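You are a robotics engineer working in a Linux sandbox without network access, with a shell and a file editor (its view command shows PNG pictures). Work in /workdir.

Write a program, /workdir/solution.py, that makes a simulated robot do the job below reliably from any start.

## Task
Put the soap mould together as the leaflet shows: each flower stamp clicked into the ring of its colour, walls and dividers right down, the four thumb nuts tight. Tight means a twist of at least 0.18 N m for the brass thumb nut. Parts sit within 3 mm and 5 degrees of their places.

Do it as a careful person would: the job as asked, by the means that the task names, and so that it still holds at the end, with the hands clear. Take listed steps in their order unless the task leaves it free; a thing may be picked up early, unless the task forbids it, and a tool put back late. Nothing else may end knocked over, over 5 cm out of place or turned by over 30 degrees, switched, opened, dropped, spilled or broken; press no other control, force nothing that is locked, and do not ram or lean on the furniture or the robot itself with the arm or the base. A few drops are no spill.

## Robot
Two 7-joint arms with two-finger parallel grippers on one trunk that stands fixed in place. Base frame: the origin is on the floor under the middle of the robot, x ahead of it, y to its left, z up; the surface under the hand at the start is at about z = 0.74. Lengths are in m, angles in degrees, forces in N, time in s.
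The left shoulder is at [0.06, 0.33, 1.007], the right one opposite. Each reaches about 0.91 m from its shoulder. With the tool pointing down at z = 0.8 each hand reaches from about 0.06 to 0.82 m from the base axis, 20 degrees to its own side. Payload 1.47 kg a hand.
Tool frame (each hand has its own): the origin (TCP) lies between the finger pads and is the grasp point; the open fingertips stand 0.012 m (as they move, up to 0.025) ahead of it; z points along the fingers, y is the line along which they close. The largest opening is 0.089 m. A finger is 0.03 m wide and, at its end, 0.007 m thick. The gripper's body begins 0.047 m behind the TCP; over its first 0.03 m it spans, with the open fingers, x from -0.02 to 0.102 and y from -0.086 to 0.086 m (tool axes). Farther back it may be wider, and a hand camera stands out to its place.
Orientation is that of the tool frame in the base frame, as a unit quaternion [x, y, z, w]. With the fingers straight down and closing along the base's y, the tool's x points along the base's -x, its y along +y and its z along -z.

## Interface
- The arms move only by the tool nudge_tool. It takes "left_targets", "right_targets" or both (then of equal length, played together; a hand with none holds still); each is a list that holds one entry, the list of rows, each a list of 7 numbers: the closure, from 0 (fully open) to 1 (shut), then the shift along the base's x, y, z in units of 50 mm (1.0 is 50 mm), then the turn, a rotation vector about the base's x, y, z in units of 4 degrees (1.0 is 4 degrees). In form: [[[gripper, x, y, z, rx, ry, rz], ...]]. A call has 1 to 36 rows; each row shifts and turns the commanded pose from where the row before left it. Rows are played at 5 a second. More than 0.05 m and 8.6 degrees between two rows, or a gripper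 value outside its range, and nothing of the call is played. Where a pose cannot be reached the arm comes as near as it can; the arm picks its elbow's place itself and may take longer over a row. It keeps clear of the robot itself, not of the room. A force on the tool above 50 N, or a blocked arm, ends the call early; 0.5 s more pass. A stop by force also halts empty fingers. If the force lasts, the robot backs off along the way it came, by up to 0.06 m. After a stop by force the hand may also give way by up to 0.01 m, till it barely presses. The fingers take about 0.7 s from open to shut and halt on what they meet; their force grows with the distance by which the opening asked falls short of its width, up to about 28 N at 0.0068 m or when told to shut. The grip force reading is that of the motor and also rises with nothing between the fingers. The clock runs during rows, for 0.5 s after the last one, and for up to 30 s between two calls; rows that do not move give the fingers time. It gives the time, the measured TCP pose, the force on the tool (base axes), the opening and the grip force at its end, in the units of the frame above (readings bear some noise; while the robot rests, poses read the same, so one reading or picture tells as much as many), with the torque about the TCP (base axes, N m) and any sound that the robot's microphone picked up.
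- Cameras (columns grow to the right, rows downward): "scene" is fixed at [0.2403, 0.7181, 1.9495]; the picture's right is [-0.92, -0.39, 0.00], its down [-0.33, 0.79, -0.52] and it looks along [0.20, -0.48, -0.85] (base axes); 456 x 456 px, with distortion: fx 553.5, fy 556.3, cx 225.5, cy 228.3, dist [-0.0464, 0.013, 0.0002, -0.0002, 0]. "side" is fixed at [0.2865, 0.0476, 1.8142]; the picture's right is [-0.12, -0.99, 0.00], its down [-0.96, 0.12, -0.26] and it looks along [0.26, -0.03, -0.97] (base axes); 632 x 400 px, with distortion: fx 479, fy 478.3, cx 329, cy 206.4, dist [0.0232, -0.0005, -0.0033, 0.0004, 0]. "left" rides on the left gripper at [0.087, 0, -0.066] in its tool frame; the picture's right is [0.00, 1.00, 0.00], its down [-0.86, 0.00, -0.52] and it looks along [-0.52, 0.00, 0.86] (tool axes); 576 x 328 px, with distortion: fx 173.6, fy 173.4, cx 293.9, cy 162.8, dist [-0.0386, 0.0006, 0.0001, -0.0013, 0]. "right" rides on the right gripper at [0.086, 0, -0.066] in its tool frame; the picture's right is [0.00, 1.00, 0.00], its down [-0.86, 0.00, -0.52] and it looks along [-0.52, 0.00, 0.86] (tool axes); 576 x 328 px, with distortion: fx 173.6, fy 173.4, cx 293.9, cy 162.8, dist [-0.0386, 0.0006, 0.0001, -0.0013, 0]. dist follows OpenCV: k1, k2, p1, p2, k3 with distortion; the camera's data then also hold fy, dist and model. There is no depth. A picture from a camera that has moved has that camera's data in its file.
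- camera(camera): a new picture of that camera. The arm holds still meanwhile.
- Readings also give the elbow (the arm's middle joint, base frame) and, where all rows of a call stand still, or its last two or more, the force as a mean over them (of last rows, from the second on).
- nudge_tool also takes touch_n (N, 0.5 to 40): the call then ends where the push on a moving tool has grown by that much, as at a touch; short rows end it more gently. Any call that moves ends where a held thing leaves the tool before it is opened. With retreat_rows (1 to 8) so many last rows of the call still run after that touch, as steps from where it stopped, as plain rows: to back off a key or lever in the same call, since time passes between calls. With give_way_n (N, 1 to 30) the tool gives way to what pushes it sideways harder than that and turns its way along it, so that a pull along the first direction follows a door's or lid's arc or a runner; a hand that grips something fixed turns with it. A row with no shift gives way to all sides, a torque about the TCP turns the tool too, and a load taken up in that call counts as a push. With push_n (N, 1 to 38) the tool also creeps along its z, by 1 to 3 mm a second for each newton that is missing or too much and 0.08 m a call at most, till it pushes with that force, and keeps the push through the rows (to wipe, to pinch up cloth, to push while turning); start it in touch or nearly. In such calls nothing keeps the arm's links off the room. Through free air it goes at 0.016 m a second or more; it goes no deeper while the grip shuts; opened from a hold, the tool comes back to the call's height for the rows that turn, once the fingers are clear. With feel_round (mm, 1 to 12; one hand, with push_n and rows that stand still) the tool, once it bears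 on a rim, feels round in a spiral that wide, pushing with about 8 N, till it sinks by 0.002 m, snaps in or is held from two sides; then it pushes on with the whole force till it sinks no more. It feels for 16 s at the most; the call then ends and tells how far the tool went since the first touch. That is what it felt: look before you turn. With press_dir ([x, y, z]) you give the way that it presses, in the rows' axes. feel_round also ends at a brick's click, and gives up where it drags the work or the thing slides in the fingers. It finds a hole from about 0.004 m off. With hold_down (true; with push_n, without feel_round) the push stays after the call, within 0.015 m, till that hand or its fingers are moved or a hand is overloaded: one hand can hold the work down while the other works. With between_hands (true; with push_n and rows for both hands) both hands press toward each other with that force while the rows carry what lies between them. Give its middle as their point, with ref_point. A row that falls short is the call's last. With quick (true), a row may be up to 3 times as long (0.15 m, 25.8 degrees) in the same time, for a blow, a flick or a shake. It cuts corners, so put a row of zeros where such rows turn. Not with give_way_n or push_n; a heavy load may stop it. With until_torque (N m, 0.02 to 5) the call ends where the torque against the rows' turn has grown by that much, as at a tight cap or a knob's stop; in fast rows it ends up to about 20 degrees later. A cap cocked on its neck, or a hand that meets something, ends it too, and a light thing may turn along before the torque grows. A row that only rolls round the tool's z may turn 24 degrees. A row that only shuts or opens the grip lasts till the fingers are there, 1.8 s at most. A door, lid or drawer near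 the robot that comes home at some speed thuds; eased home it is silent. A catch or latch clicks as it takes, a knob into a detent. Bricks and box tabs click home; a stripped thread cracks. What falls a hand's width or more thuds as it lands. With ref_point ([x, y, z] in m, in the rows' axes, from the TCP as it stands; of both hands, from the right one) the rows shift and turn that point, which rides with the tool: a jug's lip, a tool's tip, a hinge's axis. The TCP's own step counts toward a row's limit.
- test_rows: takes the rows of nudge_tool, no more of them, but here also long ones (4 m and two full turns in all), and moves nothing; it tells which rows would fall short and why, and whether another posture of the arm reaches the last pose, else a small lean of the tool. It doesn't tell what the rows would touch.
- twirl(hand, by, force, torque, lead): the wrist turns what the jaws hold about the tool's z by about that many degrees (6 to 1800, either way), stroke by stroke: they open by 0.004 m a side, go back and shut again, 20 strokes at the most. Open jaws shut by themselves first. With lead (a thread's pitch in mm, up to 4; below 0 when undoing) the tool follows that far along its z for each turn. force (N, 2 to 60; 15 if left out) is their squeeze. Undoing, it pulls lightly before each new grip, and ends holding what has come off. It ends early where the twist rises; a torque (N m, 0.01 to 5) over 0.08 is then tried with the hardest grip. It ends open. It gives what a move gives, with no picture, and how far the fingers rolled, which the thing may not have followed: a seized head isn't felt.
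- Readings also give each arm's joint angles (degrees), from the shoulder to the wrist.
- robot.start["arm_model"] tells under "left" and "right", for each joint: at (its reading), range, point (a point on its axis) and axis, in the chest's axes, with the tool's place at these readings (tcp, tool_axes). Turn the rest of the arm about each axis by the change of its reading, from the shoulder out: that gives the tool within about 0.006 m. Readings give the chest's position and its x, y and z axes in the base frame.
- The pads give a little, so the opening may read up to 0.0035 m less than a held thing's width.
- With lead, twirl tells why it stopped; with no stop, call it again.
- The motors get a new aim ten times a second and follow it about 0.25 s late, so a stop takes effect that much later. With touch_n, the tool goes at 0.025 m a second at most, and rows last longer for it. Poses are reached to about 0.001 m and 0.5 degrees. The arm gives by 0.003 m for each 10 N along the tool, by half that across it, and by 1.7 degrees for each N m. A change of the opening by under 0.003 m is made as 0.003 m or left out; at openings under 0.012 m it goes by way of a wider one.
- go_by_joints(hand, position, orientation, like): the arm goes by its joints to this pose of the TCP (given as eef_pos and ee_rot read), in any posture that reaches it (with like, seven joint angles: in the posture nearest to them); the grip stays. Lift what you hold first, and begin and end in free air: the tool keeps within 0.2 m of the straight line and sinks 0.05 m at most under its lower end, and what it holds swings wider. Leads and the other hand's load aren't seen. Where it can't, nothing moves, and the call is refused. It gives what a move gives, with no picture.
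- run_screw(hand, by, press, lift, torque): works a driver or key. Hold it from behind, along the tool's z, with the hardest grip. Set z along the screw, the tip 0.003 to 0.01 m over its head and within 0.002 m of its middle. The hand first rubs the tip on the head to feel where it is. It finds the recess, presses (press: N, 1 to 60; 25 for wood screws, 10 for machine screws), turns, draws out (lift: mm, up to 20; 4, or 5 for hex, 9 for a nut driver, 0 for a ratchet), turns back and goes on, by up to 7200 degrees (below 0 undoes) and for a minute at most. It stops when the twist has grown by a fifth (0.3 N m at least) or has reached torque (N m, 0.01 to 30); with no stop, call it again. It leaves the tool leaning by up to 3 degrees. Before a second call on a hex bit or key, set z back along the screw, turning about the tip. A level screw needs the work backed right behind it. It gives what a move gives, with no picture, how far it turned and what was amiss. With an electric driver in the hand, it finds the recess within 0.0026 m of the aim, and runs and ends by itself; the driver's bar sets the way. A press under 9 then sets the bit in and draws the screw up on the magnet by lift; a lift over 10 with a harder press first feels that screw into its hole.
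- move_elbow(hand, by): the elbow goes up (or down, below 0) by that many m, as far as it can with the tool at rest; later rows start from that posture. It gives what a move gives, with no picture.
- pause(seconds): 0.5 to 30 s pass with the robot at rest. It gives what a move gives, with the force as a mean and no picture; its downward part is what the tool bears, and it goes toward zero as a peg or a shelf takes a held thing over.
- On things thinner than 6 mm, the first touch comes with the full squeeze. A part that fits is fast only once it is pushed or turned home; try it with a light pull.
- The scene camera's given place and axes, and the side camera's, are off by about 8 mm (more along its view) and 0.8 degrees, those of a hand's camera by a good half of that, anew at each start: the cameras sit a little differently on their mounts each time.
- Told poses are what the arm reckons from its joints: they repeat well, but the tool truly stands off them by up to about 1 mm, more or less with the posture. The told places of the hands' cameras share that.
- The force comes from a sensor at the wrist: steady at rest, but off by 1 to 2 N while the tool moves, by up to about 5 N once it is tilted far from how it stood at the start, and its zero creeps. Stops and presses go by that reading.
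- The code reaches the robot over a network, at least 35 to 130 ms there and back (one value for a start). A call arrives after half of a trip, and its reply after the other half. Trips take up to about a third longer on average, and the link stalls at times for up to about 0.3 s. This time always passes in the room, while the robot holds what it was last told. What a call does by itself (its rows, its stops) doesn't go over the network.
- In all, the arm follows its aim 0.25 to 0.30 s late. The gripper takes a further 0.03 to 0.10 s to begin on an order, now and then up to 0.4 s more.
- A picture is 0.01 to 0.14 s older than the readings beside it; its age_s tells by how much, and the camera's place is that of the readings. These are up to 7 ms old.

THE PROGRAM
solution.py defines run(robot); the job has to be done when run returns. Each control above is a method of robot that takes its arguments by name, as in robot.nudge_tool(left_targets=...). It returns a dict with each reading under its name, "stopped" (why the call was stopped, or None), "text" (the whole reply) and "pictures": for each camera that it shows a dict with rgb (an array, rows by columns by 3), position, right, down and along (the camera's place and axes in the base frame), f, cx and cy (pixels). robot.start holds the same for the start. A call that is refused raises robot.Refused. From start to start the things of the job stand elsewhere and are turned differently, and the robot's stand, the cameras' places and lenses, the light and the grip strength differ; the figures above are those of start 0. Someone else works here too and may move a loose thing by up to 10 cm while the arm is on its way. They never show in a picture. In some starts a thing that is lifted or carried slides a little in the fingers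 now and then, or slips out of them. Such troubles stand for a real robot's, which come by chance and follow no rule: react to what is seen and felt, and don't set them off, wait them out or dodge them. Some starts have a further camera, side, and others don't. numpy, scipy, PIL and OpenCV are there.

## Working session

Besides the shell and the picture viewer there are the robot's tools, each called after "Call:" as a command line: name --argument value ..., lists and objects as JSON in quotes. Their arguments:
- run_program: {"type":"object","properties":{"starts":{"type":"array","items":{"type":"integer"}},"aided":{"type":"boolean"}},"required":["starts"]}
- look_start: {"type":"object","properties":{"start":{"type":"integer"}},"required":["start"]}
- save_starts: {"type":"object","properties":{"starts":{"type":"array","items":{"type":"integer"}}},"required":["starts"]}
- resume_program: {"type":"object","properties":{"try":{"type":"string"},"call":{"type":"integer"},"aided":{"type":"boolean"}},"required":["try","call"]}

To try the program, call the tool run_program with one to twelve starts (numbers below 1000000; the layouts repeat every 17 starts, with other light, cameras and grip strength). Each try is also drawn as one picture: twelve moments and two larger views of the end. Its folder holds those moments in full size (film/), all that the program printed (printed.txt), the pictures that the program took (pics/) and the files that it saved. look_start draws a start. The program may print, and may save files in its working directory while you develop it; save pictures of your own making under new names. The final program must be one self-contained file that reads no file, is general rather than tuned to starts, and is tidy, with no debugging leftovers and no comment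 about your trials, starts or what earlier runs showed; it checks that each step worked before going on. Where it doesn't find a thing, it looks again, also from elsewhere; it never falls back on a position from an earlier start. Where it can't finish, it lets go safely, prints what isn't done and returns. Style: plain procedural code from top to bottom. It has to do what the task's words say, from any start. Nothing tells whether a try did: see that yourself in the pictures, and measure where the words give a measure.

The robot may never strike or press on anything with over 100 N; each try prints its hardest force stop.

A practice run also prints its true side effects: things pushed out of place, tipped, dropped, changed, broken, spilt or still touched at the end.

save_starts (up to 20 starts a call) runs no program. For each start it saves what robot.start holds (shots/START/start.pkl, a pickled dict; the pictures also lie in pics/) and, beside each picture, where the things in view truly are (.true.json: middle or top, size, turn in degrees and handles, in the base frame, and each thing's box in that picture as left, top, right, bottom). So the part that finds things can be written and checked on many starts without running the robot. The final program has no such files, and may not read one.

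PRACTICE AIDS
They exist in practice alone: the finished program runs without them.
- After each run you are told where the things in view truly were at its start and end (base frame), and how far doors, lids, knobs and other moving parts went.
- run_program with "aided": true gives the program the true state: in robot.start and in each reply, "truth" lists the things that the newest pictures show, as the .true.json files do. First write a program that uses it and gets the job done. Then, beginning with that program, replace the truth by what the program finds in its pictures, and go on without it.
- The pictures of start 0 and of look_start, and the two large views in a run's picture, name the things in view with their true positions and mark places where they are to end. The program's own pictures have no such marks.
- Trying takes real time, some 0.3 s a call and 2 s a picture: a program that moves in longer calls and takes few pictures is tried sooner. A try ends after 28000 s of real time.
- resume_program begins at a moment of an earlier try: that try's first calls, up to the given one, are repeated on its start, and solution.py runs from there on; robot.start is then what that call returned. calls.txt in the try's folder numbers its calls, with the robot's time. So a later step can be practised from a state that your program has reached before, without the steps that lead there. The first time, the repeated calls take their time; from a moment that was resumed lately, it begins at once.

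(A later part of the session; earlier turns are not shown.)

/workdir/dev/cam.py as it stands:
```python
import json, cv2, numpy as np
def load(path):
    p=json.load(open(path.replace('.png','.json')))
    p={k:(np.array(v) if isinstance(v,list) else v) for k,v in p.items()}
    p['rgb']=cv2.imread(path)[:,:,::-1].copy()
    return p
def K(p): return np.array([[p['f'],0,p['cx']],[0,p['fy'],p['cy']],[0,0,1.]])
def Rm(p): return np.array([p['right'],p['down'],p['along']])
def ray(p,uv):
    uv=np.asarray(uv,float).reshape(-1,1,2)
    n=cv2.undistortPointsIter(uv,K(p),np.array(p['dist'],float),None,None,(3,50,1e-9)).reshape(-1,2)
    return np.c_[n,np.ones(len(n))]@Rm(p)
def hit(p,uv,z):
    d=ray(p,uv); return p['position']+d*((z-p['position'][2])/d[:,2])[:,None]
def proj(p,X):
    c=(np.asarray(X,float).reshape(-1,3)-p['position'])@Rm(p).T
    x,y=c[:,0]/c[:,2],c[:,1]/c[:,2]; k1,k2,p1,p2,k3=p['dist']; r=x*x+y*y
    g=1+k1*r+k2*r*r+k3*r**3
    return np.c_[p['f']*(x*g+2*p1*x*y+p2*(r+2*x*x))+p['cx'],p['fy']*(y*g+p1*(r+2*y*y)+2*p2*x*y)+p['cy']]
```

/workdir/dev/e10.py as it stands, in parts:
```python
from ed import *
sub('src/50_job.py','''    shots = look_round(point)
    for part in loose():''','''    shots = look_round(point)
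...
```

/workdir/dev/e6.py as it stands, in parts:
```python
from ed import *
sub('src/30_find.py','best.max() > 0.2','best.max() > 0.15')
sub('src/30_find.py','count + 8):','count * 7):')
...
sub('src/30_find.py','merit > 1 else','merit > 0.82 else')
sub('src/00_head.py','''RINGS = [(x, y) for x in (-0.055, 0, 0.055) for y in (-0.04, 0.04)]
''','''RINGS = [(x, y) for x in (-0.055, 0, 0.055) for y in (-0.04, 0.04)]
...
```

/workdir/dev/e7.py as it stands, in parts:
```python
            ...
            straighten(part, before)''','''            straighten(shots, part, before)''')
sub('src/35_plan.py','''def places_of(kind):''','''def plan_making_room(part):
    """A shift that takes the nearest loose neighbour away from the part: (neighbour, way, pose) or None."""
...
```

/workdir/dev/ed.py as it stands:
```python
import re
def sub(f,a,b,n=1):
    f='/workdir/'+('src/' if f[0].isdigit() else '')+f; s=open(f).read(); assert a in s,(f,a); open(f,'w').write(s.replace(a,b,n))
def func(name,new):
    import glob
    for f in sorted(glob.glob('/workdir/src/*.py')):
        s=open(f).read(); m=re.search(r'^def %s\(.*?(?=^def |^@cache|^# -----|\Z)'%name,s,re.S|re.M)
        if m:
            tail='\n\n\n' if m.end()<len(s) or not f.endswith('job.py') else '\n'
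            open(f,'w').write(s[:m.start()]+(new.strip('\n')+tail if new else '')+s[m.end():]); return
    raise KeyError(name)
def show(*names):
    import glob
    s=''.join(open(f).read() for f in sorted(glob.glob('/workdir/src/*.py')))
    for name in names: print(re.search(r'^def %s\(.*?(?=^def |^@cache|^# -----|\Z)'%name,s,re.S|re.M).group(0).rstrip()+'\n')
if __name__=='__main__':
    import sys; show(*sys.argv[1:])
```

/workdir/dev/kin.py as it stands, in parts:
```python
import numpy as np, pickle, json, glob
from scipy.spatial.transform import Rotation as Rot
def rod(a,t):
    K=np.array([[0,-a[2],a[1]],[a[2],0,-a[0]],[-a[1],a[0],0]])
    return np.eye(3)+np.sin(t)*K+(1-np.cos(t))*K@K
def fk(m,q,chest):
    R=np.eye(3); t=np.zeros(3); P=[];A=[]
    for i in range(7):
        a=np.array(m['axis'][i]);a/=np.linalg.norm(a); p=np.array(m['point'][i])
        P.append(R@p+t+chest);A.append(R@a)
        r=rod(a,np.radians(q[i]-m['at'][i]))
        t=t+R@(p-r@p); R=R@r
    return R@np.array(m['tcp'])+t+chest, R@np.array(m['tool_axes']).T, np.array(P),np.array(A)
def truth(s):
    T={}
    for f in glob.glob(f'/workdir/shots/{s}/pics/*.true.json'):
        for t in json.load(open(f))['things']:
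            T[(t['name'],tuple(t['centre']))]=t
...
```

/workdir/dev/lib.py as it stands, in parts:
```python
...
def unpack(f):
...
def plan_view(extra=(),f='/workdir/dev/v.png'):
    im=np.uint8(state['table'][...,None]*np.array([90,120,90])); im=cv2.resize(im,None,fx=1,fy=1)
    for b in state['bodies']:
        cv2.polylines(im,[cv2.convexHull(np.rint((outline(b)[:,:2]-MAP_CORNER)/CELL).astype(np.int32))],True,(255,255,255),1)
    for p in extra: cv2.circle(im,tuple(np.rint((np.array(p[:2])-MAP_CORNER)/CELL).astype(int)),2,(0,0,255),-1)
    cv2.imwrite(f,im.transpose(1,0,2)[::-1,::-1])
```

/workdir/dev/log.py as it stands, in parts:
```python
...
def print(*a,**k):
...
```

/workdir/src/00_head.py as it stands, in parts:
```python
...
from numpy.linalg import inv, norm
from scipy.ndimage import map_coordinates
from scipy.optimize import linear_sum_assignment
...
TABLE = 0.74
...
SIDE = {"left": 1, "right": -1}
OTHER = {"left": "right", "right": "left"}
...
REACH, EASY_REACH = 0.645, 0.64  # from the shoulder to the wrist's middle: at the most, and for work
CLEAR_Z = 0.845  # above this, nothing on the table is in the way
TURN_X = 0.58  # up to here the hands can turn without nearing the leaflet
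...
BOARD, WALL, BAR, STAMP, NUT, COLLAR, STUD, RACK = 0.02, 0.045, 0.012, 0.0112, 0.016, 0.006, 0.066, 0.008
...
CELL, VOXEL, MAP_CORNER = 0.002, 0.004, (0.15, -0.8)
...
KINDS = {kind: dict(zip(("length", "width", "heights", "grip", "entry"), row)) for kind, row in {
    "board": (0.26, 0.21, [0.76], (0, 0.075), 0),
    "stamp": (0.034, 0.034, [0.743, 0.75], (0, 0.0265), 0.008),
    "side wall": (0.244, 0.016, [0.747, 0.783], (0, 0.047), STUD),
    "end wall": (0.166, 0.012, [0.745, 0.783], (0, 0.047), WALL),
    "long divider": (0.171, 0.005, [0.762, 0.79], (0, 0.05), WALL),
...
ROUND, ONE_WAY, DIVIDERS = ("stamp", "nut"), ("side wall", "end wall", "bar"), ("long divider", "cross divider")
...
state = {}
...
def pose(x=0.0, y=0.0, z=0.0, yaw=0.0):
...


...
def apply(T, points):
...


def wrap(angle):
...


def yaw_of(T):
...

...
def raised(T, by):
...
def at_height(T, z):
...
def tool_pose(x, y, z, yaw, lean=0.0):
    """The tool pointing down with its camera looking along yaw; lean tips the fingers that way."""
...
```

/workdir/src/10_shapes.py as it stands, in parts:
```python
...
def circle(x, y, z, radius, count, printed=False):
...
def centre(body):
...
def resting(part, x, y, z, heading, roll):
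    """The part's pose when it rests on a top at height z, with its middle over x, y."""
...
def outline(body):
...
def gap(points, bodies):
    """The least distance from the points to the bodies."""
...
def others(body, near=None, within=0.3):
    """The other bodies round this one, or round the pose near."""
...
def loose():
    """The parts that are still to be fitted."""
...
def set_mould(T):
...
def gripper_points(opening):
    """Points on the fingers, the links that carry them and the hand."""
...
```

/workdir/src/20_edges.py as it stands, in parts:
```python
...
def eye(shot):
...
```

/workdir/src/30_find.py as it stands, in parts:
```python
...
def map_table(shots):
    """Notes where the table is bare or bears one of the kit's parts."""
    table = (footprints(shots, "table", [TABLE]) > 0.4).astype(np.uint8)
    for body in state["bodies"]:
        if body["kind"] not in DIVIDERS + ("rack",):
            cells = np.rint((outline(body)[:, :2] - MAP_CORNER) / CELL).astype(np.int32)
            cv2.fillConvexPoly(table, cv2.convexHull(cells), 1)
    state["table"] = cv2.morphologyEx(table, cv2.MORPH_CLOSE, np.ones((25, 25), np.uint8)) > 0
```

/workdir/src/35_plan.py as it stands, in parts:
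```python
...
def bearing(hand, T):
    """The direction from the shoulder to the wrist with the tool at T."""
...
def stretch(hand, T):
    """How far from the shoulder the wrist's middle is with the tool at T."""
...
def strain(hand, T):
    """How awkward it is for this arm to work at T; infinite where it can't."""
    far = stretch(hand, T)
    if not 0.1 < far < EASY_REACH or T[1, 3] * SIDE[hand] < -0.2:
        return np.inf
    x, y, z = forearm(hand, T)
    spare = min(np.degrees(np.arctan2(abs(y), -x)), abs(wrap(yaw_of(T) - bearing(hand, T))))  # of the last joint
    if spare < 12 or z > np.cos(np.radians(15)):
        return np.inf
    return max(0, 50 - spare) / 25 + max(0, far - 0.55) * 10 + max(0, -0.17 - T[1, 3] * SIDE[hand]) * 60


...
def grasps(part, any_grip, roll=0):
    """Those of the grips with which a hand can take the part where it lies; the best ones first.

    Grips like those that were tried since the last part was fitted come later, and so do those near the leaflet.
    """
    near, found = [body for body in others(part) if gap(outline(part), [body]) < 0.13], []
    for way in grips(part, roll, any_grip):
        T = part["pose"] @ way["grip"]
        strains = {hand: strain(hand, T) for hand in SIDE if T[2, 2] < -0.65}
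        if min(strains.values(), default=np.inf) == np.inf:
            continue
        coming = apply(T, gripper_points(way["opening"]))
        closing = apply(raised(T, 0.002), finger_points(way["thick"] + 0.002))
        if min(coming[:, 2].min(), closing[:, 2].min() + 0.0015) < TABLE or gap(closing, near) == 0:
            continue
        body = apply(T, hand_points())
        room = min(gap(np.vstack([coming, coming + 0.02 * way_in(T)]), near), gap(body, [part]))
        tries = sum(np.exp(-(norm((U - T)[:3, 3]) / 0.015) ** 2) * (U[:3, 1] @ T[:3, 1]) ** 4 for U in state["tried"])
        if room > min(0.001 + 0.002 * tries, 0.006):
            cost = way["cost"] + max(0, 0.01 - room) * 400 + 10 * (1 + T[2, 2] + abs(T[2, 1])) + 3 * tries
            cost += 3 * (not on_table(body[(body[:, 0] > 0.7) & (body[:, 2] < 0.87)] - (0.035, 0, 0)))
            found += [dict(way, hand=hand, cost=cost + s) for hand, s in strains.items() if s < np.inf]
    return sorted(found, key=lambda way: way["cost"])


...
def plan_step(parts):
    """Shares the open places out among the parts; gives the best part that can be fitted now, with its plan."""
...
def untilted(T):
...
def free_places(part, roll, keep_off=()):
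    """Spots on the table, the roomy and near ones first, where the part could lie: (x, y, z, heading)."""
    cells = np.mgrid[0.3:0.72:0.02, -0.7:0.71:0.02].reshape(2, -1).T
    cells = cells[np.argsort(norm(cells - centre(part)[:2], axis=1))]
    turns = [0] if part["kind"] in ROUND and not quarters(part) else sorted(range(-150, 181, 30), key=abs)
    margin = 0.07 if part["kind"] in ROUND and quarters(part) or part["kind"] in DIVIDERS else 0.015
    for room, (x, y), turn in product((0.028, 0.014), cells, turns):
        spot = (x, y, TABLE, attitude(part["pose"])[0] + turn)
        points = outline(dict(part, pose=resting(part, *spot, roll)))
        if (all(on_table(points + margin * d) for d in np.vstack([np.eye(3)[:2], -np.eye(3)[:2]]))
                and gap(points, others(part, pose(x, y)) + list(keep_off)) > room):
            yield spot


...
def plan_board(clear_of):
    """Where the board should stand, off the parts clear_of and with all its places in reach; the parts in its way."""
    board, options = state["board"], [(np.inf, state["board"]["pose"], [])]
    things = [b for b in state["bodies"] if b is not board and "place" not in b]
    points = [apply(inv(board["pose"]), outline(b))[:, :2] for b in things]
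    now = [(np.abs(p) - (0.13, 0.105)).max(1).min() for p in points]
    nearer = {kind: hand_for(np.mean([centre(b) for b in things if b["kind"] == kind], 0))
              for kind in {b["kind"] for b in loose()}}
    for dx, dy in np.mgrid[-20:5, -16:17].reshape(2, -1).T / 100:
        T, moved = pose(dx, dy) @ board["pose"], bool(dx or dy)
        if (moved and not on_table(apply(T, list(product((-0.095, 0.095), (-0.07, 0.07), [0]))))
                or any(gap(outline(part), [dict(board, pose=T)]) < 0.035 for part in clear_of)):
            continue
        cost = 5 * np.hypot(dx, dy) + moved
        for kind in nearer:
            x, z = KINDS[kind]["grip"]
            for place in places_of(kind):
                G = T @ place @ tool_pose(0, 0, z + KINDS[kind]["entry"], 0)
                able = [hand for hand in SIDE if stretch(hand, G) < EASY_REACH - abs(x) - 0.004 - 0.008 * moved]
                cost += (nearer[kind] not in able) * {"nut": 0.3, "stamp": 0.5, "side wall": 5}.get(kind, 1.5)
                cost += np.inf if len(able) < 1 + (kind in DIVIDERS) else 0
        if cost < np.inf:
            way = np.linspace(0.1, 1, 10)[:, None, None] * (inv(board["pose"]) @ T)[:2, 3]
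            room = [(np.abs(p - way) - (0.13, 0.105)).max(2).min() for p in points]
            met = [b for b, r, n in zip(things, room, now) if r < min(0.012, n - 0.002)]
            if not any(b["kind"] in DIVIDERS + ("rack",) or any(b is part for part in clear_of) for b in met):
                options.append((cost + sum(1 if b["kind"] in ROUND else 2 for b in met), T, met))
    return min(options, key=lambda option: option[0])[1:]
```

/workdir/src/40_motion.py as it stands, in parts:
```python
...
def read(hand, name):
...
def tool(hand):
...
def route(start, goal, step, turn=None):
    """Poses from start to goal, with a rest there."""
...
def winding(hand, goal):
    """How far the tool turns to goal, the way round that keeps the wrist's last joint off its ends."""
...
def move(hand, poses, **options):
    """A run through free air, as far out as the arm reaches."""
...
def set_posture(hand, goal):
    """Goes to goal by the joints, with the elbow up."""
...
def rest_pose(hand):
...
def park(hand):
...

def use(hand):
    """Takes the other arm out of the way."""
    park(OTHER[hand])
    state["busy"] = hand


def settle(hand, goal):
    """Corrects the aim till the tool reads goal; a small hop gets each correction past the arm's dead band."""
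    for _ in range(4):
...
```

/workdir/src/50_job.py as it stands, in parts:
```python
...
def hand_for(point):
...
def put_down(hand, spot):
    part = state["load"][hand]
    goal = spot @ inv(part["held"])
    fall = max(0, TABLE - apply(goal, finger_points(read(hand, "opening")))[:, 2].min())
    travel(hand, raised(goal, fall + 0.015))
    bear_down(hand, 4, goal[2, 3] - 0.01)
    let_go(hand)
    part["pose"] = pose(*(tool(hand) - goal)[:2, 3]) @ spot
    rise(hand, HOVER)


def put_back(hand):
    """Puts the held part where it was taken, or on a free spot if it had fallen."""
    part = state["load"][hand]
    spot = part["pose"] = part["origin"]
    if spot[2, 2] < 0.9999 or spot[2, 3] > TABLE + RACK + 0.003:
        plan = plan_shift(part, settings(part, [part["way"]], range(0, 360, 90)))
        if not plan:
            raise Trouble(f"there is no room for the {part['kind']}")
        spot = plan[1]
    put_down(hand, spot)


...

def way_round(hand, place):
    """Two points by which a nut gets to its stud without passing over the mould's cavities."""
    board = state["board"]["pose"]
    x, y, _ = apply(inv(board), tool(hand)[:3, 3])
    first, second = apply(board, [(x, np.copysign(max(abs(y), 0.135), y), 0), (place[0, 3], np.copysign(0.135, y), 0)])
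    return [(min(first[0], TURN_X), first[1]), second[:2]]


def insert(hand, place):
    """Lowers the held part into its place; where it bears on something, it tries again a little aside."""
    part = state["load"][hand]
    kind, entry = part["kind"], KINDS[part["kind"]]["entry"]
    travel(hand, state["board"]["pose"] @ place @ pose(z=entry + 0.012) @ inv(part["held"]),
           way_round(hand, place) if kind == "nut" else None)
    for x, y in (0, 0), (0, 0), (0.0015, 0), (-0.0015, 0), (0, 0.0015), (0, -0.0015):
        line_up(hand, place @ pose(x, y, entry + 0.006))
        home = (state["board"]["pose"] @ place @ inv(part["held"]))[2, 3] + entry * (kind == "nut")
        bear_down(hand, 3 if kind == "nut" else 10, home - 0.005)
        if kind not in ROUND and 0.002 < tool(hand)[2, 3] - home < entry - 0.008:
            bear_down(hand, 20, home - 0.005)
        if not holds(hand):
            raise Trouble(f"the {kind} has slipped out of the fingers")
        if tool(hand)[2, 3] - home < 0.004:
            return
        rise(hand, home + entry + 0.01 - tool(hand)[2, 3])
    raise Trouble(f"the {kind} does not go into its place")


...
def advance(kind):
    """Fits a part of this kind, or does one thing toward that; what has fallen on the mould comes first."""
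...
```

```bash
cd /workdir/dev; cat > t1.py <<'E'
from lib import *
def P(T): return '(%.1f %.1f %.1f y%.1f)'%(*(T[:3,3]*1000),yaw_of(T))
for f,h in (('028_start174/trouble921','left'),('028_start172/trouble400','right')):
    d,sh=unpack('/workdir/runs/%s.pkl'%f); T=tool(h)
    print(P(T),T[:3,2],T[:3,0],'stretch',stretch(h,T),'strain',strain(h,T),'wrist',apply(T,[0,0,-.247]),read(h,'joint angles'),read(h,'elbow'),bearing(h,T))
    p=state['load'][h]
    if h=='left':
        G=resting(p,.4,.34,TABLE,-84,-90)@inv(p['held']); print(P(G),G[:3,2],stretch(h,G),strain(h,G),apply(G,[0,0,-.247]))
import pickle
s=pickle.load(open('/workdir/shots/0/start.pkl','rb'))
for j in s['arm_model']['right']['joints'] if 'joints' in s['arm_model']['right'] else s['arm_model']['right']: print(j)
E
python3 t1.py
```

```text
(377.2 337.9 877.5 y-173.8) [ 0.44  0.04 -0.9 ] [0.89 0.1  0.44] stretch 0.15246501413806895 strain 0.0 wrist [0.27 0.33 1.1 ] [-142.9   52.8  129.8  171.5  -69.6   39.1   51.6] [-0.09  0.49  1.21] -0.7723004071165255
(377.7 337.7 752.5 y-174.0) [ 0.93  0.1  -0.34] 0.14917132750370998 1.0638316614430638 [0.15 0.31 0.84]
(579.2 50.5 892.1 y170.9) [ 0. -0. -1.] [ 0.99 -0.16  0.  ] stretch 0.582759285849403 strain 0.3275928584940291 wrist [0.58 0.05 1.14] [175.5 -72.2 -92.5  70.6 -72.6  93.7  75.3] [ 0.34 -0.3   1.09] 36.36016511953363
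at
range
point
axis
slides
tcp
tool_axes
```

```bash
cd /workdir/dev; cat > t1.py <<'E'
from lib import *
import re
s=pickle.load(open('/workdir/shots/0/start.pkl','rb'))
print(s['arm_model']['right']['range']); print(np.array(s['arm_model']['right']['axis']),s['arm_model']['right']['at'])
for r in sorted(glob.glob('/workdir/runs/028_*')):
    out=[]
    for f in sorted([f for f in glob.glob(r+'/*.pkl') if 'state' not in f],key=lambda f:int(re.findall(r'(\d+)\.pkl',f)[0])):
        d=pickle.load(open(f,'rb')); q=[d['reading'][h+'_joint angles'] for h in SIDE]
        out.append('%s:%.0f/%.0f'%(re.findall(r'(\d+)\.pkl',f)[0],q[0][0],q[1][0]))
    print(r[-3:],*out)
E
python3 t1.py; head -5 ../runs/028_start172/calls.txt
```

```text
[[-175.0, 175.0], [-116.0, 118.0], [-175.0, 175.0], [-3.0, 181.0], [-175.0, 175.0], [-95.0, 178.0], [-175.0, 175.0]]
[[ 0.    0.    1.  ]
 [-1.   -0.08  0.  ]
 [ 0.04 -0.54  0.84]
 [-0.5   0.72  0.49]
 [ 0.74  0.64 -0.18]
 [-0.65  0.76 -0.01]
 [ 0.   -0.01 -1.  ]] [94.54, -32.89, -63.72, 117.87, -29.97, 79.87, -139.27]
170 329:-28/28
171 414:49/33 453:41/44 459:40/44 498:48/30 504:46/30 607:36/1 636:13/-36 653:8/28 763:-26/8 791:13/-5 826:13/32
172 400:-54/176 442:14/-44 449:14/-6 477:14/-42 488:10/22 605:32/-27 611:31/-27
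173 120:-14/21 146:-14/18 700:29/6
174 275:20/39 303:61/-14 476:18/-33 503:0/-14 586:-24/-15 613:-20/-15 625:20/-7 625:20/-7 668:-20/-15 777:27/-20 804:64/-15 819:22/-15 912:-15/12 921:-143/12
175 205:-1/27 233:-11/-14 406:-21/14 434:5/-26 646:7/10
176 108:-102/4 145:-103/3 618:-114/-14
177 147:-54/4 174:-9/9 201:-6/-14 505:9/15 533:12/-19 642:20/-36 679:32/-104 679:32/-104 721:-3/-14
178 125:-11/5 218:-29/3 245:12/-38
179 396:15/17 620:-31/-4 648:12/-38 764:39/5 764:39/5 805:14/-13 872:-8/-3 883:-43/32
180 53:-7/5 80:39/-14 95:28/-14 402:8/20 484:-23/32 554:-6/19 554:-6/19 596:-8/-12 607:15/15
181 379:44/6 406:-14/-1 441:-14/-13 491:3/-2 543:19/-110
1 5.1 s go_by_joints
2 9.9 s go_by_joints
3 10.9 s nudge_tool
4 13.7 s nudge_tool
5 13.8 s camera
```

```bash
cd /workdir/runs; for d in 028_start171 028_start174 028_start180 028_start177 028_start172; do echo $d; grep -E "== (FIT|SHIFT)|! nudge.*left the tool|seek" $d/log.txt | grep -B1 -A1 "left the tool" | cut -c1-135; done; grep -h -A1 -B1 "DROP nut" 027*/log.txt | head -0; for d in 027*; do grep -E "== (FIT|DROP)|! nudge.*thud|seek" $d/log.txt | grep -A2 -E "DROP (nut|stamp) " | grep -E "thud|seek" | grep -A1 thud | grep -v '^--' | sed -E 's/.*nudge_tool //; s/ o[0-9.]+ heard.*//; s/.*seek//; s/ [0-9.]+\/.*//' | paste - -; done
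```

```text
028_start171
#599 t860 == FIT bar pal @[ 717 -429  746] [-175    0    0] -> (555.2 159.9 805.3 y-171.9) right c0.4 g(0.0 5.0 26.0 y-0.0) tilt0 o68
#607 t878    ! nudge_tool (715.8 -429.0 841.3 y-174.8) o0.0 stopped in row 5 (right hand): the held thing left the tool; the commanded 
#636 t948    seek True bar pal @[ 715 -429  746] [-174    0    0] 0.96/1067 cpu5
--
#754 t1575 == FIT nut yel @[ 532 -430  748] [0 0 0] -> (674.4 -39.7 817.0 y-6.5) right c0.0 g(0.0 0.0 29.0 y-165.0) tilt0 o49
#763 t1598    ! nudge_tool (477.1 -224.2 873.9 y-168.6) o0.0 heard: thud / stopped in row 16 (right hand): the held thing left the tool
#791 t1661    seek True nut yel @[ 419 -304  748] [-152    0  180] 0.88/256 cpu4
028_start174
#267 t412 == FIT side wall whi @[317 367 762] [-84   0   0] -> (434.5 83.5 760.1 y-81.7) left c0.0 g(0.0 0.0 47.0 y180.0) tilt0 o42
#275 t434    ! nudge_tool (317.6 366.1 862.7 y96.0) o0.0 stopped in row 5 (left hand): the held thing left the tool; the commanded pose
#303 t497    seek True side wall whi @[318 365 762] [-84   0   0] 0.98/1393 cpu25
--
#468 t740 == FIT long divider yel @[501 411 771] [98  0  0] -> (521.1 95.1 760.3 y98.3) left c0.0 g(0.0 0.0 50.0 y-0.0) tilt0 o27
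#476 t757    ! nudge_tool (501.4 411.2 894.9 y97.5) o0.0 stopped in row 6 (left hand): the held thing left the tool; the commanded pose
#503 t820    seek True long divider yel @[500 415 771] [-82   0   0] 0.92/634 cpu5
--
#578 t930 == FIT cross divider yel @[615 430 771] [98  0  0] -> (525.3 67.9 760.3 y-171.8) left c0.0 g(-27.0 0.0 50.0 y-0.0) tilt0 o27
#586 t946    ! nudge_tool (619.8 403.7 876.5 y97.7) o0.0 stopped in row 5 (left hand): the held thing left the tool; the commanded pose
#613 t1011    seek True cross divider yel @[615 433 771] [98  0  0] 0.93/630 cpu4
--
#768 t1262 == FIT nut yel @[329 156 748] [0 0 0] -> (418.7 190.7 817.5 y-6.6) left c0.0 g(0.0 0.0 29.0 y150.0) tilt0 o49
#777 t1285    ! nudge_tool (361.8 177.7 874.4 y145.2) o0.0 heard: thud / stopped in row 10 (left hand): the held thing left the tool; t
#804 t1344    seek True nut yel @[377 345 748] [-84   0 180] 0.86/257 cpu5
028_start180
#45 t104 == SHIFT nut yel @[460 247 748] [0 0 0] -> nut yel @[400 300 748] [0 0 0] left c0.0 g(0.0 0.0 29.0 y120.0) tilt0 o49
#53 t138    ! nudge_tool (458.7 246.7 874.1 y120.2) o0.0 heard: thud / stopped in row 8 (left hand): the held thing left the tool; the 
#80 t199    seek True nut yel @[381 160 748] [152   0   0] 0.89/254 cpu6
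028_start177
#165 t324 == FIT stamp pur @[515 -99 746] [0 0 0] -> (581.2 55.0 760.4 y-4.2) left c0.0 g(0.0 0.0 26.5 y90.0) tilt0 o58
#174 t346    ! nudge_tool (575.0 42.8 872.2 y85.9) o0.0 stopped in row 14 (left hand): the held thing left the tool; the commanded pose
#201 t406    seek True stamp pur @[590 -19 766] [38  0  0] 0.89/219 cpu5
--
#497 t794 == FIT end wall blu @[ 731 -133  763] [7 0 0] -> (535.0 -29.0 759.8 y-4.3) right c0.7 g(0.0 0.0 47.0 y180.0) tilt0 o36
#505 t812    ! nudge_tool (719.7 -133.3 890.7 y-172.7) o0.0 stopped in row 8 (right hand): the held thing left the tool; the commanded 
#533 t882    seek True end wall blu @[ 728 -134  763] [8 0 0] 0.97/1013 cpu4
028_start172
#442 t691 == FIT end wall blu @[ 604 -271  763] [157   0   0] -> (577.7 109.0 759.8 y173.4) right c2.7 g(20.0 0.0 47.0 y-0.0) tilt0 o36
#449 t707    ! nudge_tool (572.9 -132.7 892.1 y162.8) o0.0 heard: thud / stopped in row 13 (right hand): the held thing left the tool; 
#477 t772    seek True end wall blu @[ 611 -201  763] [160   0   0] 0.97/915 cpu4
(505.2 -56.9 871.2 y178.7)	 True stamp pur @[488 -98 748] [-126    0  180]
(627.0 -105.7 874.6 y178.1)	 True nut yel @[ 598 -203  748] [167   0 180]
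(612.4 -301.1 874.1 y103.4)	 True nut yel @[ 576 -381  748] [-153    0    0]
```

```bash
cd /workdir/dev; cat > e1.py <<'E'
from ed import *
sub('50_job.py','spot = plan[1]','spot = plan[2]')
sub('00_head.py','from scipy.ndimage import map_coordinates','from scipy.ndimage import distance_transform_edt, map_coordinates, maximum_filter1d')
func('on_table','''def inland(points):
    """How far the points are from the table's edge and from what stands on it that is not part of the kit."""
    column, row = np.rint((points[..., :2] - MAP_CORNER) / CELL).astype(int).T
    rows, columns = state["table"].shape
    return state["table"][np.clip(row, 0, rows - 1), np.clip(column, 0, columns - 1)].T


def on_table(points, margin=0.0):
    return (inland(points) > margin).all()


def near_leaflet(points):
    """Whether any of the points is near what stands at the back of the table."""
    return not on_table(points[(points[:, 0] > 0.7) & (points[:, 2] < 0.87)] - (0.035, 0, 0))
''')
sub('30_find.py','''    state["table"] = cv2.morphologyEx(table, cv2.MORPH_CLOSE, np.ones((25, 25), np.uint8)) > 0''',
 '''    state["table"] = CELL * distance_transform_edt(cv2.morphologyEx(table, cv2.MORPH_CLOSE, np.ones((25, 25))))''')
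sub('35_plan.py','''            cost += 3 * (not on_table(body[(body[:, 0] > 0.7) & (body[:, 2] < 0.87)] - (0.035, 0, 0)))
''','''            cost += 3 * (tries + near_leaflet(body))
''')
sub('35_plan.py',''' + 3 * tries
''','\n')
sub('35_plan.py','''        if (all(on_table(points + margin * d) for d in np.vstack([np.eye(3)[:2], -np.eye(3)[:2]]))
                and gap(points, others(part, pose(x, y)) + list(keep_off)) > room):''','''        if on_table(points, margin) and gap(points, others(part, pose(x, y)) + list(keep_off)) > room:''')
sub('35_plan.py','''    cells = cells[np.argsort(norm(cells - centre(part)[:2], axis=1))]
''','''    cells = [cell for cell in cells[np.argsort(norm(cells - centre(part)[:2], axis=1))]
             if all(norm(cell - T[:2, 3]) > 0.04 for T in state["tried"])]
''')
sub('50_job.py','''    travel(hand, raised(goal, fall + 0.015))
''','''    state["tried"].append(goal)
    travel(hand, raised(goal, fall + 0.015))
    state["tried"].pop()
''')
sub('35_plan.py','if not 0.1 < far < EASY_REACH or','if not 0.25 + 0.15 * T[2, 2] < far < EASY_REACH or')
sub('35_plan.py','max(0, far - 0.55) * 10 +','max(0, far - 0.55, 0.22 - far) * 10 +')
func('use','''def use(hand):
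    """Takes the other arm out of the way, and brings this one's elbow back up if it has swung round."""
    park(OTHER[hand])
    state["busy"] = hand
    if abs(read(hand, "joint angles")[0]) > 85:
        park(hand)
        set_posture(hand, rest_pose(hand))
''')
func('way_round','')
sub('50_job.py','''    travel(hand, state["board"]["pose"] @ place @ pose(z=entry + 0.012) @ inv(part["held"]),
           way_round(hand, place) if kind == "nut" else None)
''','''    travel(hand, state["board"]["pose"] @ place @ pose(z=entry + 0.012) @ inv(part["held"]))
''')
func('travel','''def way_round(hand, start, goal):
    """Two points by which a nut gets from start to goal, away from the table's edge and the mould's cavities."""
    spots = [start[:3, 3], goal[:3, 3]]
    for x, y in product(np.arange(0.34, 0.72, 0.04), np.arange(-0.2, 0.55, 0.05) * SIDE[hand]):
        if stretch(hand, tool_pose(x, y, goal[2, 3], 0)) < EASY_REACH:
            spots.append((x, y, goal[2, 3]))
    ways = np.array([(spots[0], b, c, spots[1]) for b, c in product(spots, spots)])
    legs = np.diff(ways, axis=1)
    points = ways[:, :3] + np.linspace(0.03, 0.97, 16)[:, None, None, None] * legs
    outside = (np.abs(apply(inv(state["board"]["pose"]), points)[..., :2]) - (0.13, 0.11)).max(3)
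    risk = 0.1 + (outside < -0.01) + np.exp(-inland(points) / np.where(outside < 0.06, 0.1, 0.03))
    return ways[(risk.mean(0) * norm(legs, axis=2)).sum(1).argmin(), 1:3, :2]


def skim(poses, points, bodies):
    """The same way, but no higher than these points of the tool need to clear the table and the bodies."""
    heights = []
    for T in poses:
        below = apply(raised(T, -0.005), points)
        while below[:, 2].min() > TABLE + 0.018 and gap(below, bodies) > 0.015 and not near_leaflet(below):
            T, below = raised(T, -0.005), below - (0, 0, 0.005)
        heights.append(T[2, 3])
    low = [at_height(T, z) for T, z in zip(poses, maximum_filter1d(heights, 3))]
    return low[:1] + [T for a, b in zip(low, low[1:]) for T in route(a, b, 0.022)[:-1]]


def travel(hand, goal):
    """Goes to goal over all that is on the table, and turns, with the tool upright, short of the leaflet.

    A part that could roll away is carried low.
    """
    start, part, points = state["aim"][hand], state["load"][hand], gripper_points(0)
    kind, step = part and part["kind"], 0.04
    if part:
        points = np.vstack([gripper_points(part["way"]["thick"]), outline(dict(part, pose=part["held"]))])
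        step = 0.02 if kind in ROUND else 0.03
    a, d = (raised(T, max(0, CLEAR_Z - min(apply(U, points)[:, 2].min() for U in (T, untilted(T)))))
            for T in (start, goal))
    via = way_round(hand, a, d) if kind == "nut" else [(min(T[0, 3], TURN_X), T[1, 3]) for T in (a, d)]
    b, c = (tool_pose(x, y, T[2, 3], yaw_of(T)) for T, (x, y) in zip((a, d), via))
    poses = [a] + route(a, b, step)[:-1] + route(b, c, step, winding(hand, goal))[:-1] + route(c, d, step)[:-1]
    if kind in ROUND and max(a[2, 2], d[2, 2]) < -0.95 and not state["lost"]:
        poses = skim(poses, points, others(part, within=2))
    move(hand, route(start, poses[0], 0.02) + poses[1:] + poses[-1:] + route(poses[-1], goal, 0.02))
''')
E
python3 e1.py; cat >> lib.py <<'E'
def fix_table():
    if 'table' in state and state['table'].dtype==bool: state['table']=CELL*distance_transform_edt(state['table'])
_rs,_up=runstate,unpack
def runstate(*a): _rs(*a); fix_table()
def unpack(f): r=_up(f); fix_table(); return r
E
sed -i "s/np.uint8(state\['table'\]\[...,None\]\*/np.uint8((state['table']>0)[...,None]*/" lib.py
cat > t_way.py <<'E'
from lib import *
import re
G=travel.__globals__; paths=[]
G['move']=lambda h,ps,**k: paths.append(ps); G['winding']=lambda h,g: wrap(yaw_of(g)-yaw_of(state['aim'][h]))
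ims=[]; kind=sys.argv[1]
for r in sorted(glob.glob('/workdir/runs/028_*')):
    ns=[int(l.split()[0][1:]) for l in open(r+'/log.txt') if '== FIT '+kind in l]; paths.clear(); t=time.time()
    for n in ns[::-1]:
        runstate(r.split('/')[-1],n); part,way,place=plan_step([p for p in loose() if p['kind']==kind]); h=way['hand']
        state['aim'][h]=part['pose']@way['grip']; part.update(way=way,held=way['held']); state['load'][h]=part
        travel(h,state['board']['pose']@place@pose(z=KINDS[kind]['entry']+.012)@inv(part['held']))
    im=np.uint8((state['table']>0)[...,None]*np.array([90,120,90]))
    for b in state['bodies']: cv2.polylines(im,[cv2.convexHull(np.rint((outline(b)[:,:2]-MAP_CORNER)/CELL).astype(np.int32))],True,(255,255,255),1)
    for ps in paths:
        for T in ps: cv2.circle(im,tuple(np.rint((T[:2,3]-MAP_CORNER)/CELL).astype(int)),2,(0,0,255) if T[2,3]>.84 else (0,255,255) if T[2,3]>.805 else (255,200,0),-1)
    ims.append(im[150:650,30:350].transpose(1,0,2)[::-1,::-1]); print(r[-3:],[len(p) for p in paths],'%.1f'%(time.time()-t))
cv2.imwrite('v.png',np.vstack([np.hstack(ims[i:i+3]) for i in range(0,12,3)]))
E
OMP_NUM_THREADS=1 python3 t_way.py nut
```

```text
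170 [28, 28, 24, 25] 4.7
171 [30, 31, 32, 26, 16] 5.2
172 [36, 32, 30, 23] 5.0
173 [35, 51, 27, 15] 4.6
174 [28, 29, 19, 15] 4.5
175 [25, 27, 18, 20] 3.8
176 [34, 25, 28, 20] 4.2
177 [30, 29, 26, 13] 4.2
178 [29, 34, 36, 22] 4.8
179 [38, 17, 28, 16, 15] 5.3
180 [33, 16, 27, 26] 3.7
181 [44, 29, 26, 19] 5.4
```

View /workdir/dev/v.png

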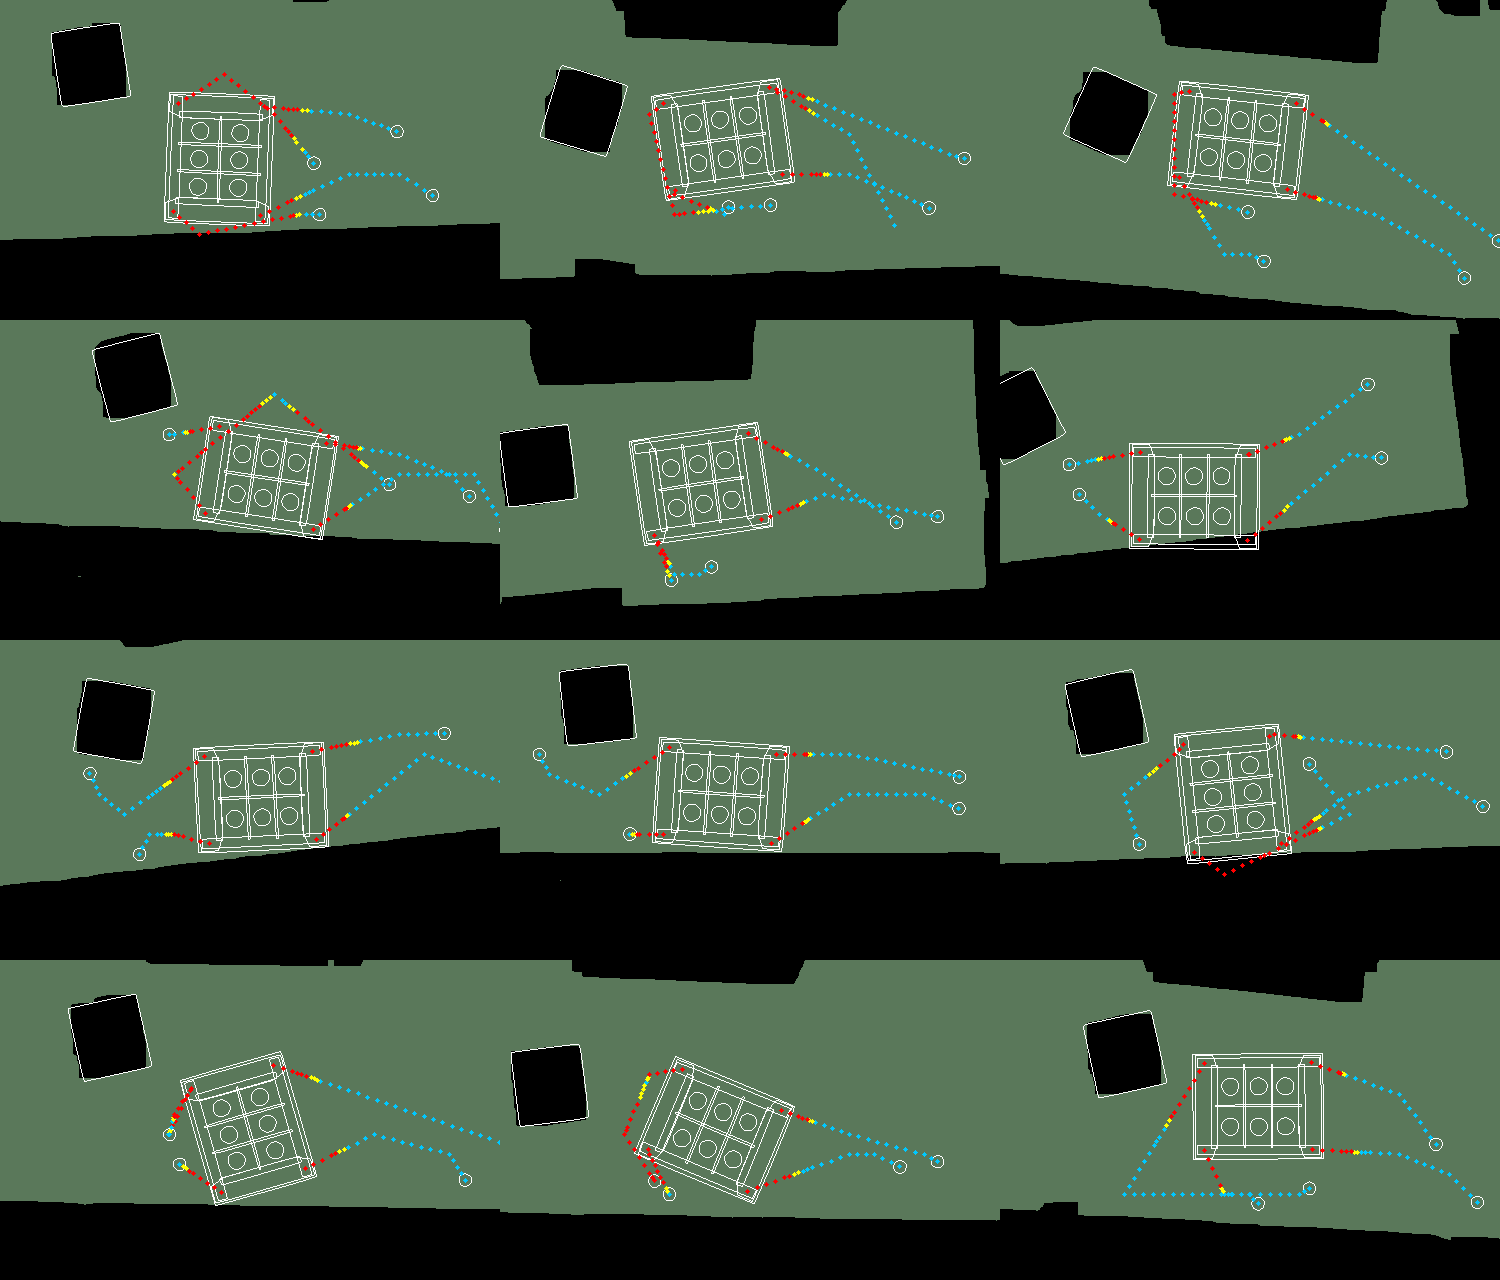

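```bash
cd /workdir/dev; grep -h "== SHIFT" ../runs/028*/log.txt | awk '{print $5,$6}' | sort | uniq -c; cat > t_all.py <<'E'
from lib import *
def P(T): return '(%.0f %.0f y%.0f)'%(*(T[:2,3]*1000),yaw_of(T))
G=advance.__globals__; out=[]
def fp(p,w,pl): p['place']=pl; p['pose']=state['board']['pose']@pl; state['busy']=w['hand']
def sp(p,w,s): out.append(p['kind'].split()[0]); p['pose']=s
def sb(g): out.append('BOARD'+P(g)); set_mould(g)
G.update(fit_part=fp,shift_part=sp,shift_board=sb)
import re
rs=sorted(glob.glob('/workdir/runs/028_*'))+sorted(glob.glob('/workdir/runs/027_start1[45][8901]'))[2:]
for r in rs[int(sys.argv[1])::2]:
    n=min(int(re.findall(r'(\d+)\.pkl',f)[0]) for f in glob.glob(r+'/state*')); runstate(r.split('/')[-1],n); out.clear(); t=time.time(); b=P(state['board']['pose'])
    try:
        for i in range(60):
            if not step(): break
    except Trouble as e: out.append(str(e))
    print(r[-3:],b,'edge %.0f'%(1000*inland(apply(state['board']['pose'],list(product((-0.095, 0.095), (-0.07, 0.07), [0])))).min()-35),*out,'t%.0f'%(time.time()-t),flush=True)
E
cat > all.sh <<'E'
export OMP_NUM_THREADS=1; python3 t_all.py 0 > o1.txt 2>&1 & python3 t_all.py 1 > o2.txt 2>&1; wait; cat o1.txt o2.txt | sort
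E
sh all.sh; python3 - <<'E'
from ed import *
sub('35_plan.py','''        if (moved and not on_table(apply(T, list(product((-0.095, 0.095), (-0.07, 0.07), [0]))))
                or any(gap(outline(part), [dict(board, pose=T)]) < 0.035 for part in clear_of)):
            continue
        cost = 5 * np.hypot(dx, dy) + moved
''','''        margin = inland(apply(T, list(product((-0.095, 0.095), (-0.07, 0.07), [0])))).min()
        if moved and not margin or any(gap(outline(part), [dict(board, pose=T)]) < 0.035 for part in clear_of):
            continue
        cost = 5 * np.hypot(dx, dy) + moved + 50 * max(0, 0.075 - margin)
''')
sub('40_motion.py','''risk = 0.1 + (outside < -0.01) + np.exp(-inland(points) / np.where(outside < 0.06, 0.1, 0.03))''','''high = outside < 0.06
    risk = 0.1 + 0.1 * high + (outside < -0.01) + np.exp(-inland(points) / np.where(high, 0.1, 0.03))''')
E
sh all.sh
```

```text
      3 bar pal
      6 end wall
     17 nut yel
      3 side wall
      1 stamp gre
      5 stamp ora
      2 stamp pur
148 (603 -25 y20) edge 77 BOARD(563 -25 y20) t6
149 (615 12 y3) edge 77 BOARD(575 -28 y3) t5
150 (709 -39 y93) edge 5 stamp nut nut BOARD(539 -69 y93) t23
151 (600 19 y78) edge 75 BOARD(570 9 y78) t6
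170 (648 34 y-1) edge 13 side nut BOARD(528 64 y-1) t17
171 (589 73 y97) edge 65 BOARD(569 53 y97) t6
172 (607 23 y83) edge 61 BOARD(567 23 y83) t7
173 (693 -34 y81) edge -3 side stamp nut nut BOARD(533 -34 y81) t27
174 (541 114 y98) edge 91 BOARD(521 94 y98) t7
175 (695 201 y89) edge -31 end stamp stamp stamp nut nut BOARD(495 101 y89) bar t36
176 (704 15 y92) edge 1 stamp nut nut BOARD(534 -25 y92) bar t22
177 (710 49 y86) edge 7 side stamp nut nut BOARD(540 59 y86) end t28
178 (679 62 y5) edge -13 stamp nut nut BOARD(539 32 y5) end bar t20
179 (648 5 y17) edge 5 stamp nut nut BOARD(508 5 y17) t20
180 (636 96 y66) edge -5 nut nut BOARD(466 96 y66) t16
181 (556 -18 y90) edge 65 t5
148 (603 -25 y20) edge 77 BOARD(563 -25 y20) t6
149 (615 12 y3) edge 77 BOARD(575 -28 y3) t5
150 (709 -39 y93) edge 5 stamp nut nut BOARD(539 -69 y93) t22
151 (600 19 y78) edge 75 BOARD(570 9 y78) t7
170 (648 34 y-1) edge 40 side stamp nut BOARD(558 14 y-1) t22
171 (589 73 y97) edge 65 BOARD(569 53 y97) t6
172 (607 23 y83) edge 61 BOARD(567 23 y83) t6
173 (693 -34 y81) edge 35 side stamp nut nut BOARD(573 -4 y81) t27
174 (541 114 y98) edge 91 BOARD(521 94 y98) t7
175 (695 201 y89) edge -31 end stamp stamp stamp nut nut BOARD(495 101 y89) bar t35
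176 (704 15 y92) edge 56 stamp nut nut BOARD(584 15 y92) bar t22
177 (710 49 y86) edge 27 side stamp stamp nut nut BOARD(560 39 y86) end t35
178 (679 62 y5) edge -13 stamp nut nut BOARD(539 32 y5) end bar t21
179 (648 5 y17) edge 55 stamp nut nut BOARD(558 -15 y17) t19
180 (636 96 y66) edge 75 end stamp BOARD(546 16 y66) t20
181 (556 -18 y90) edge 65 t5
```

```bash
cd /workdir/dev; python3 - <<'E'
from ed import *
sub('35_plan.py','''    nearer = {kind: hand_for(np.mean([centre(b) for b in things if b["kind"] == kind], 0))
              for kind in {b["kind"] for b in loose()}}
''','''    takers = {(b["kind"], hand) for b, hand in product(loose(), SIDE)
              if strain(hand, tool_pose(*centre(b)[:2], TABLE + WALL, 180)) < 2}
''')
sub('35_plan.py','for kind in nearer:','for kind in {b["kind"] for b in loose()}:')
sub('35_plan.py','''                cost += (nearer[kind] not in able) * {"nut": 0.3, "stamp": 0.5, "side wall": 5}.get(kind, 1.5)
''','''                if takers.isdisjoint(product([kind], able)):  # the part would have to be put down on its way
                    cost += {"nut": 0.3, "stamp": 0.4, "side wall": 5}.get(kind, 1.2)
''')
E
sh all.sh; OMP_NUM_THREADS=1 python3 t_way.py stamp >/dev/null
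```

```text
148 (603 -25 y20) edge 77 BOARD(563 -25 y20) t6
149 (615 12 y3) edge 77 BOARD(575 -28 y3) t5
150 (709 -39 y93) edge 5 stamp nut nut BOARD(539 -69 y93) t23
151 (600 19 y78) edge 75 BOARD(570 9 y78) t7
170 (648 34 y-1) edge 40 side stamp nut BOARD(558 14 y-1) t22
171 (589 73 y97) edge 65 BOARD(569 53 y97) t6
172 (607 23 y83) edge 61 BOARD(567 23 y83) t6
173 (693 -34 y81) edge 35 side stamp nut nut BOARD(573 -4 y81) t27
174 (541 114 y98) edge 91 BOARD(521 94 y98) t7
175 (695 201 y89) edge -31 end stamp stamp stamp nut nut BOARD(495 101 y89) bar t35
176 (704 15 y92) edge 45 stamp nut nut BOARD(594 25 y92) bar t23
177 (710 49 y86) edge 27 side stamp stamp nut nut BOARD(560 39 y86) end t34
178 (679 62 y5) edge -13 stamp nut nut BOARD(539 32 y5) end bar t21
179 (648 5 y17) edge 55 stamp nut nut BOARD(558 -15 y17) t20
180 (636 96 y66) edge 65 BOARD(536 96 y66) bar nut t25
181 (556 -18 y90) edge 65 t5
```

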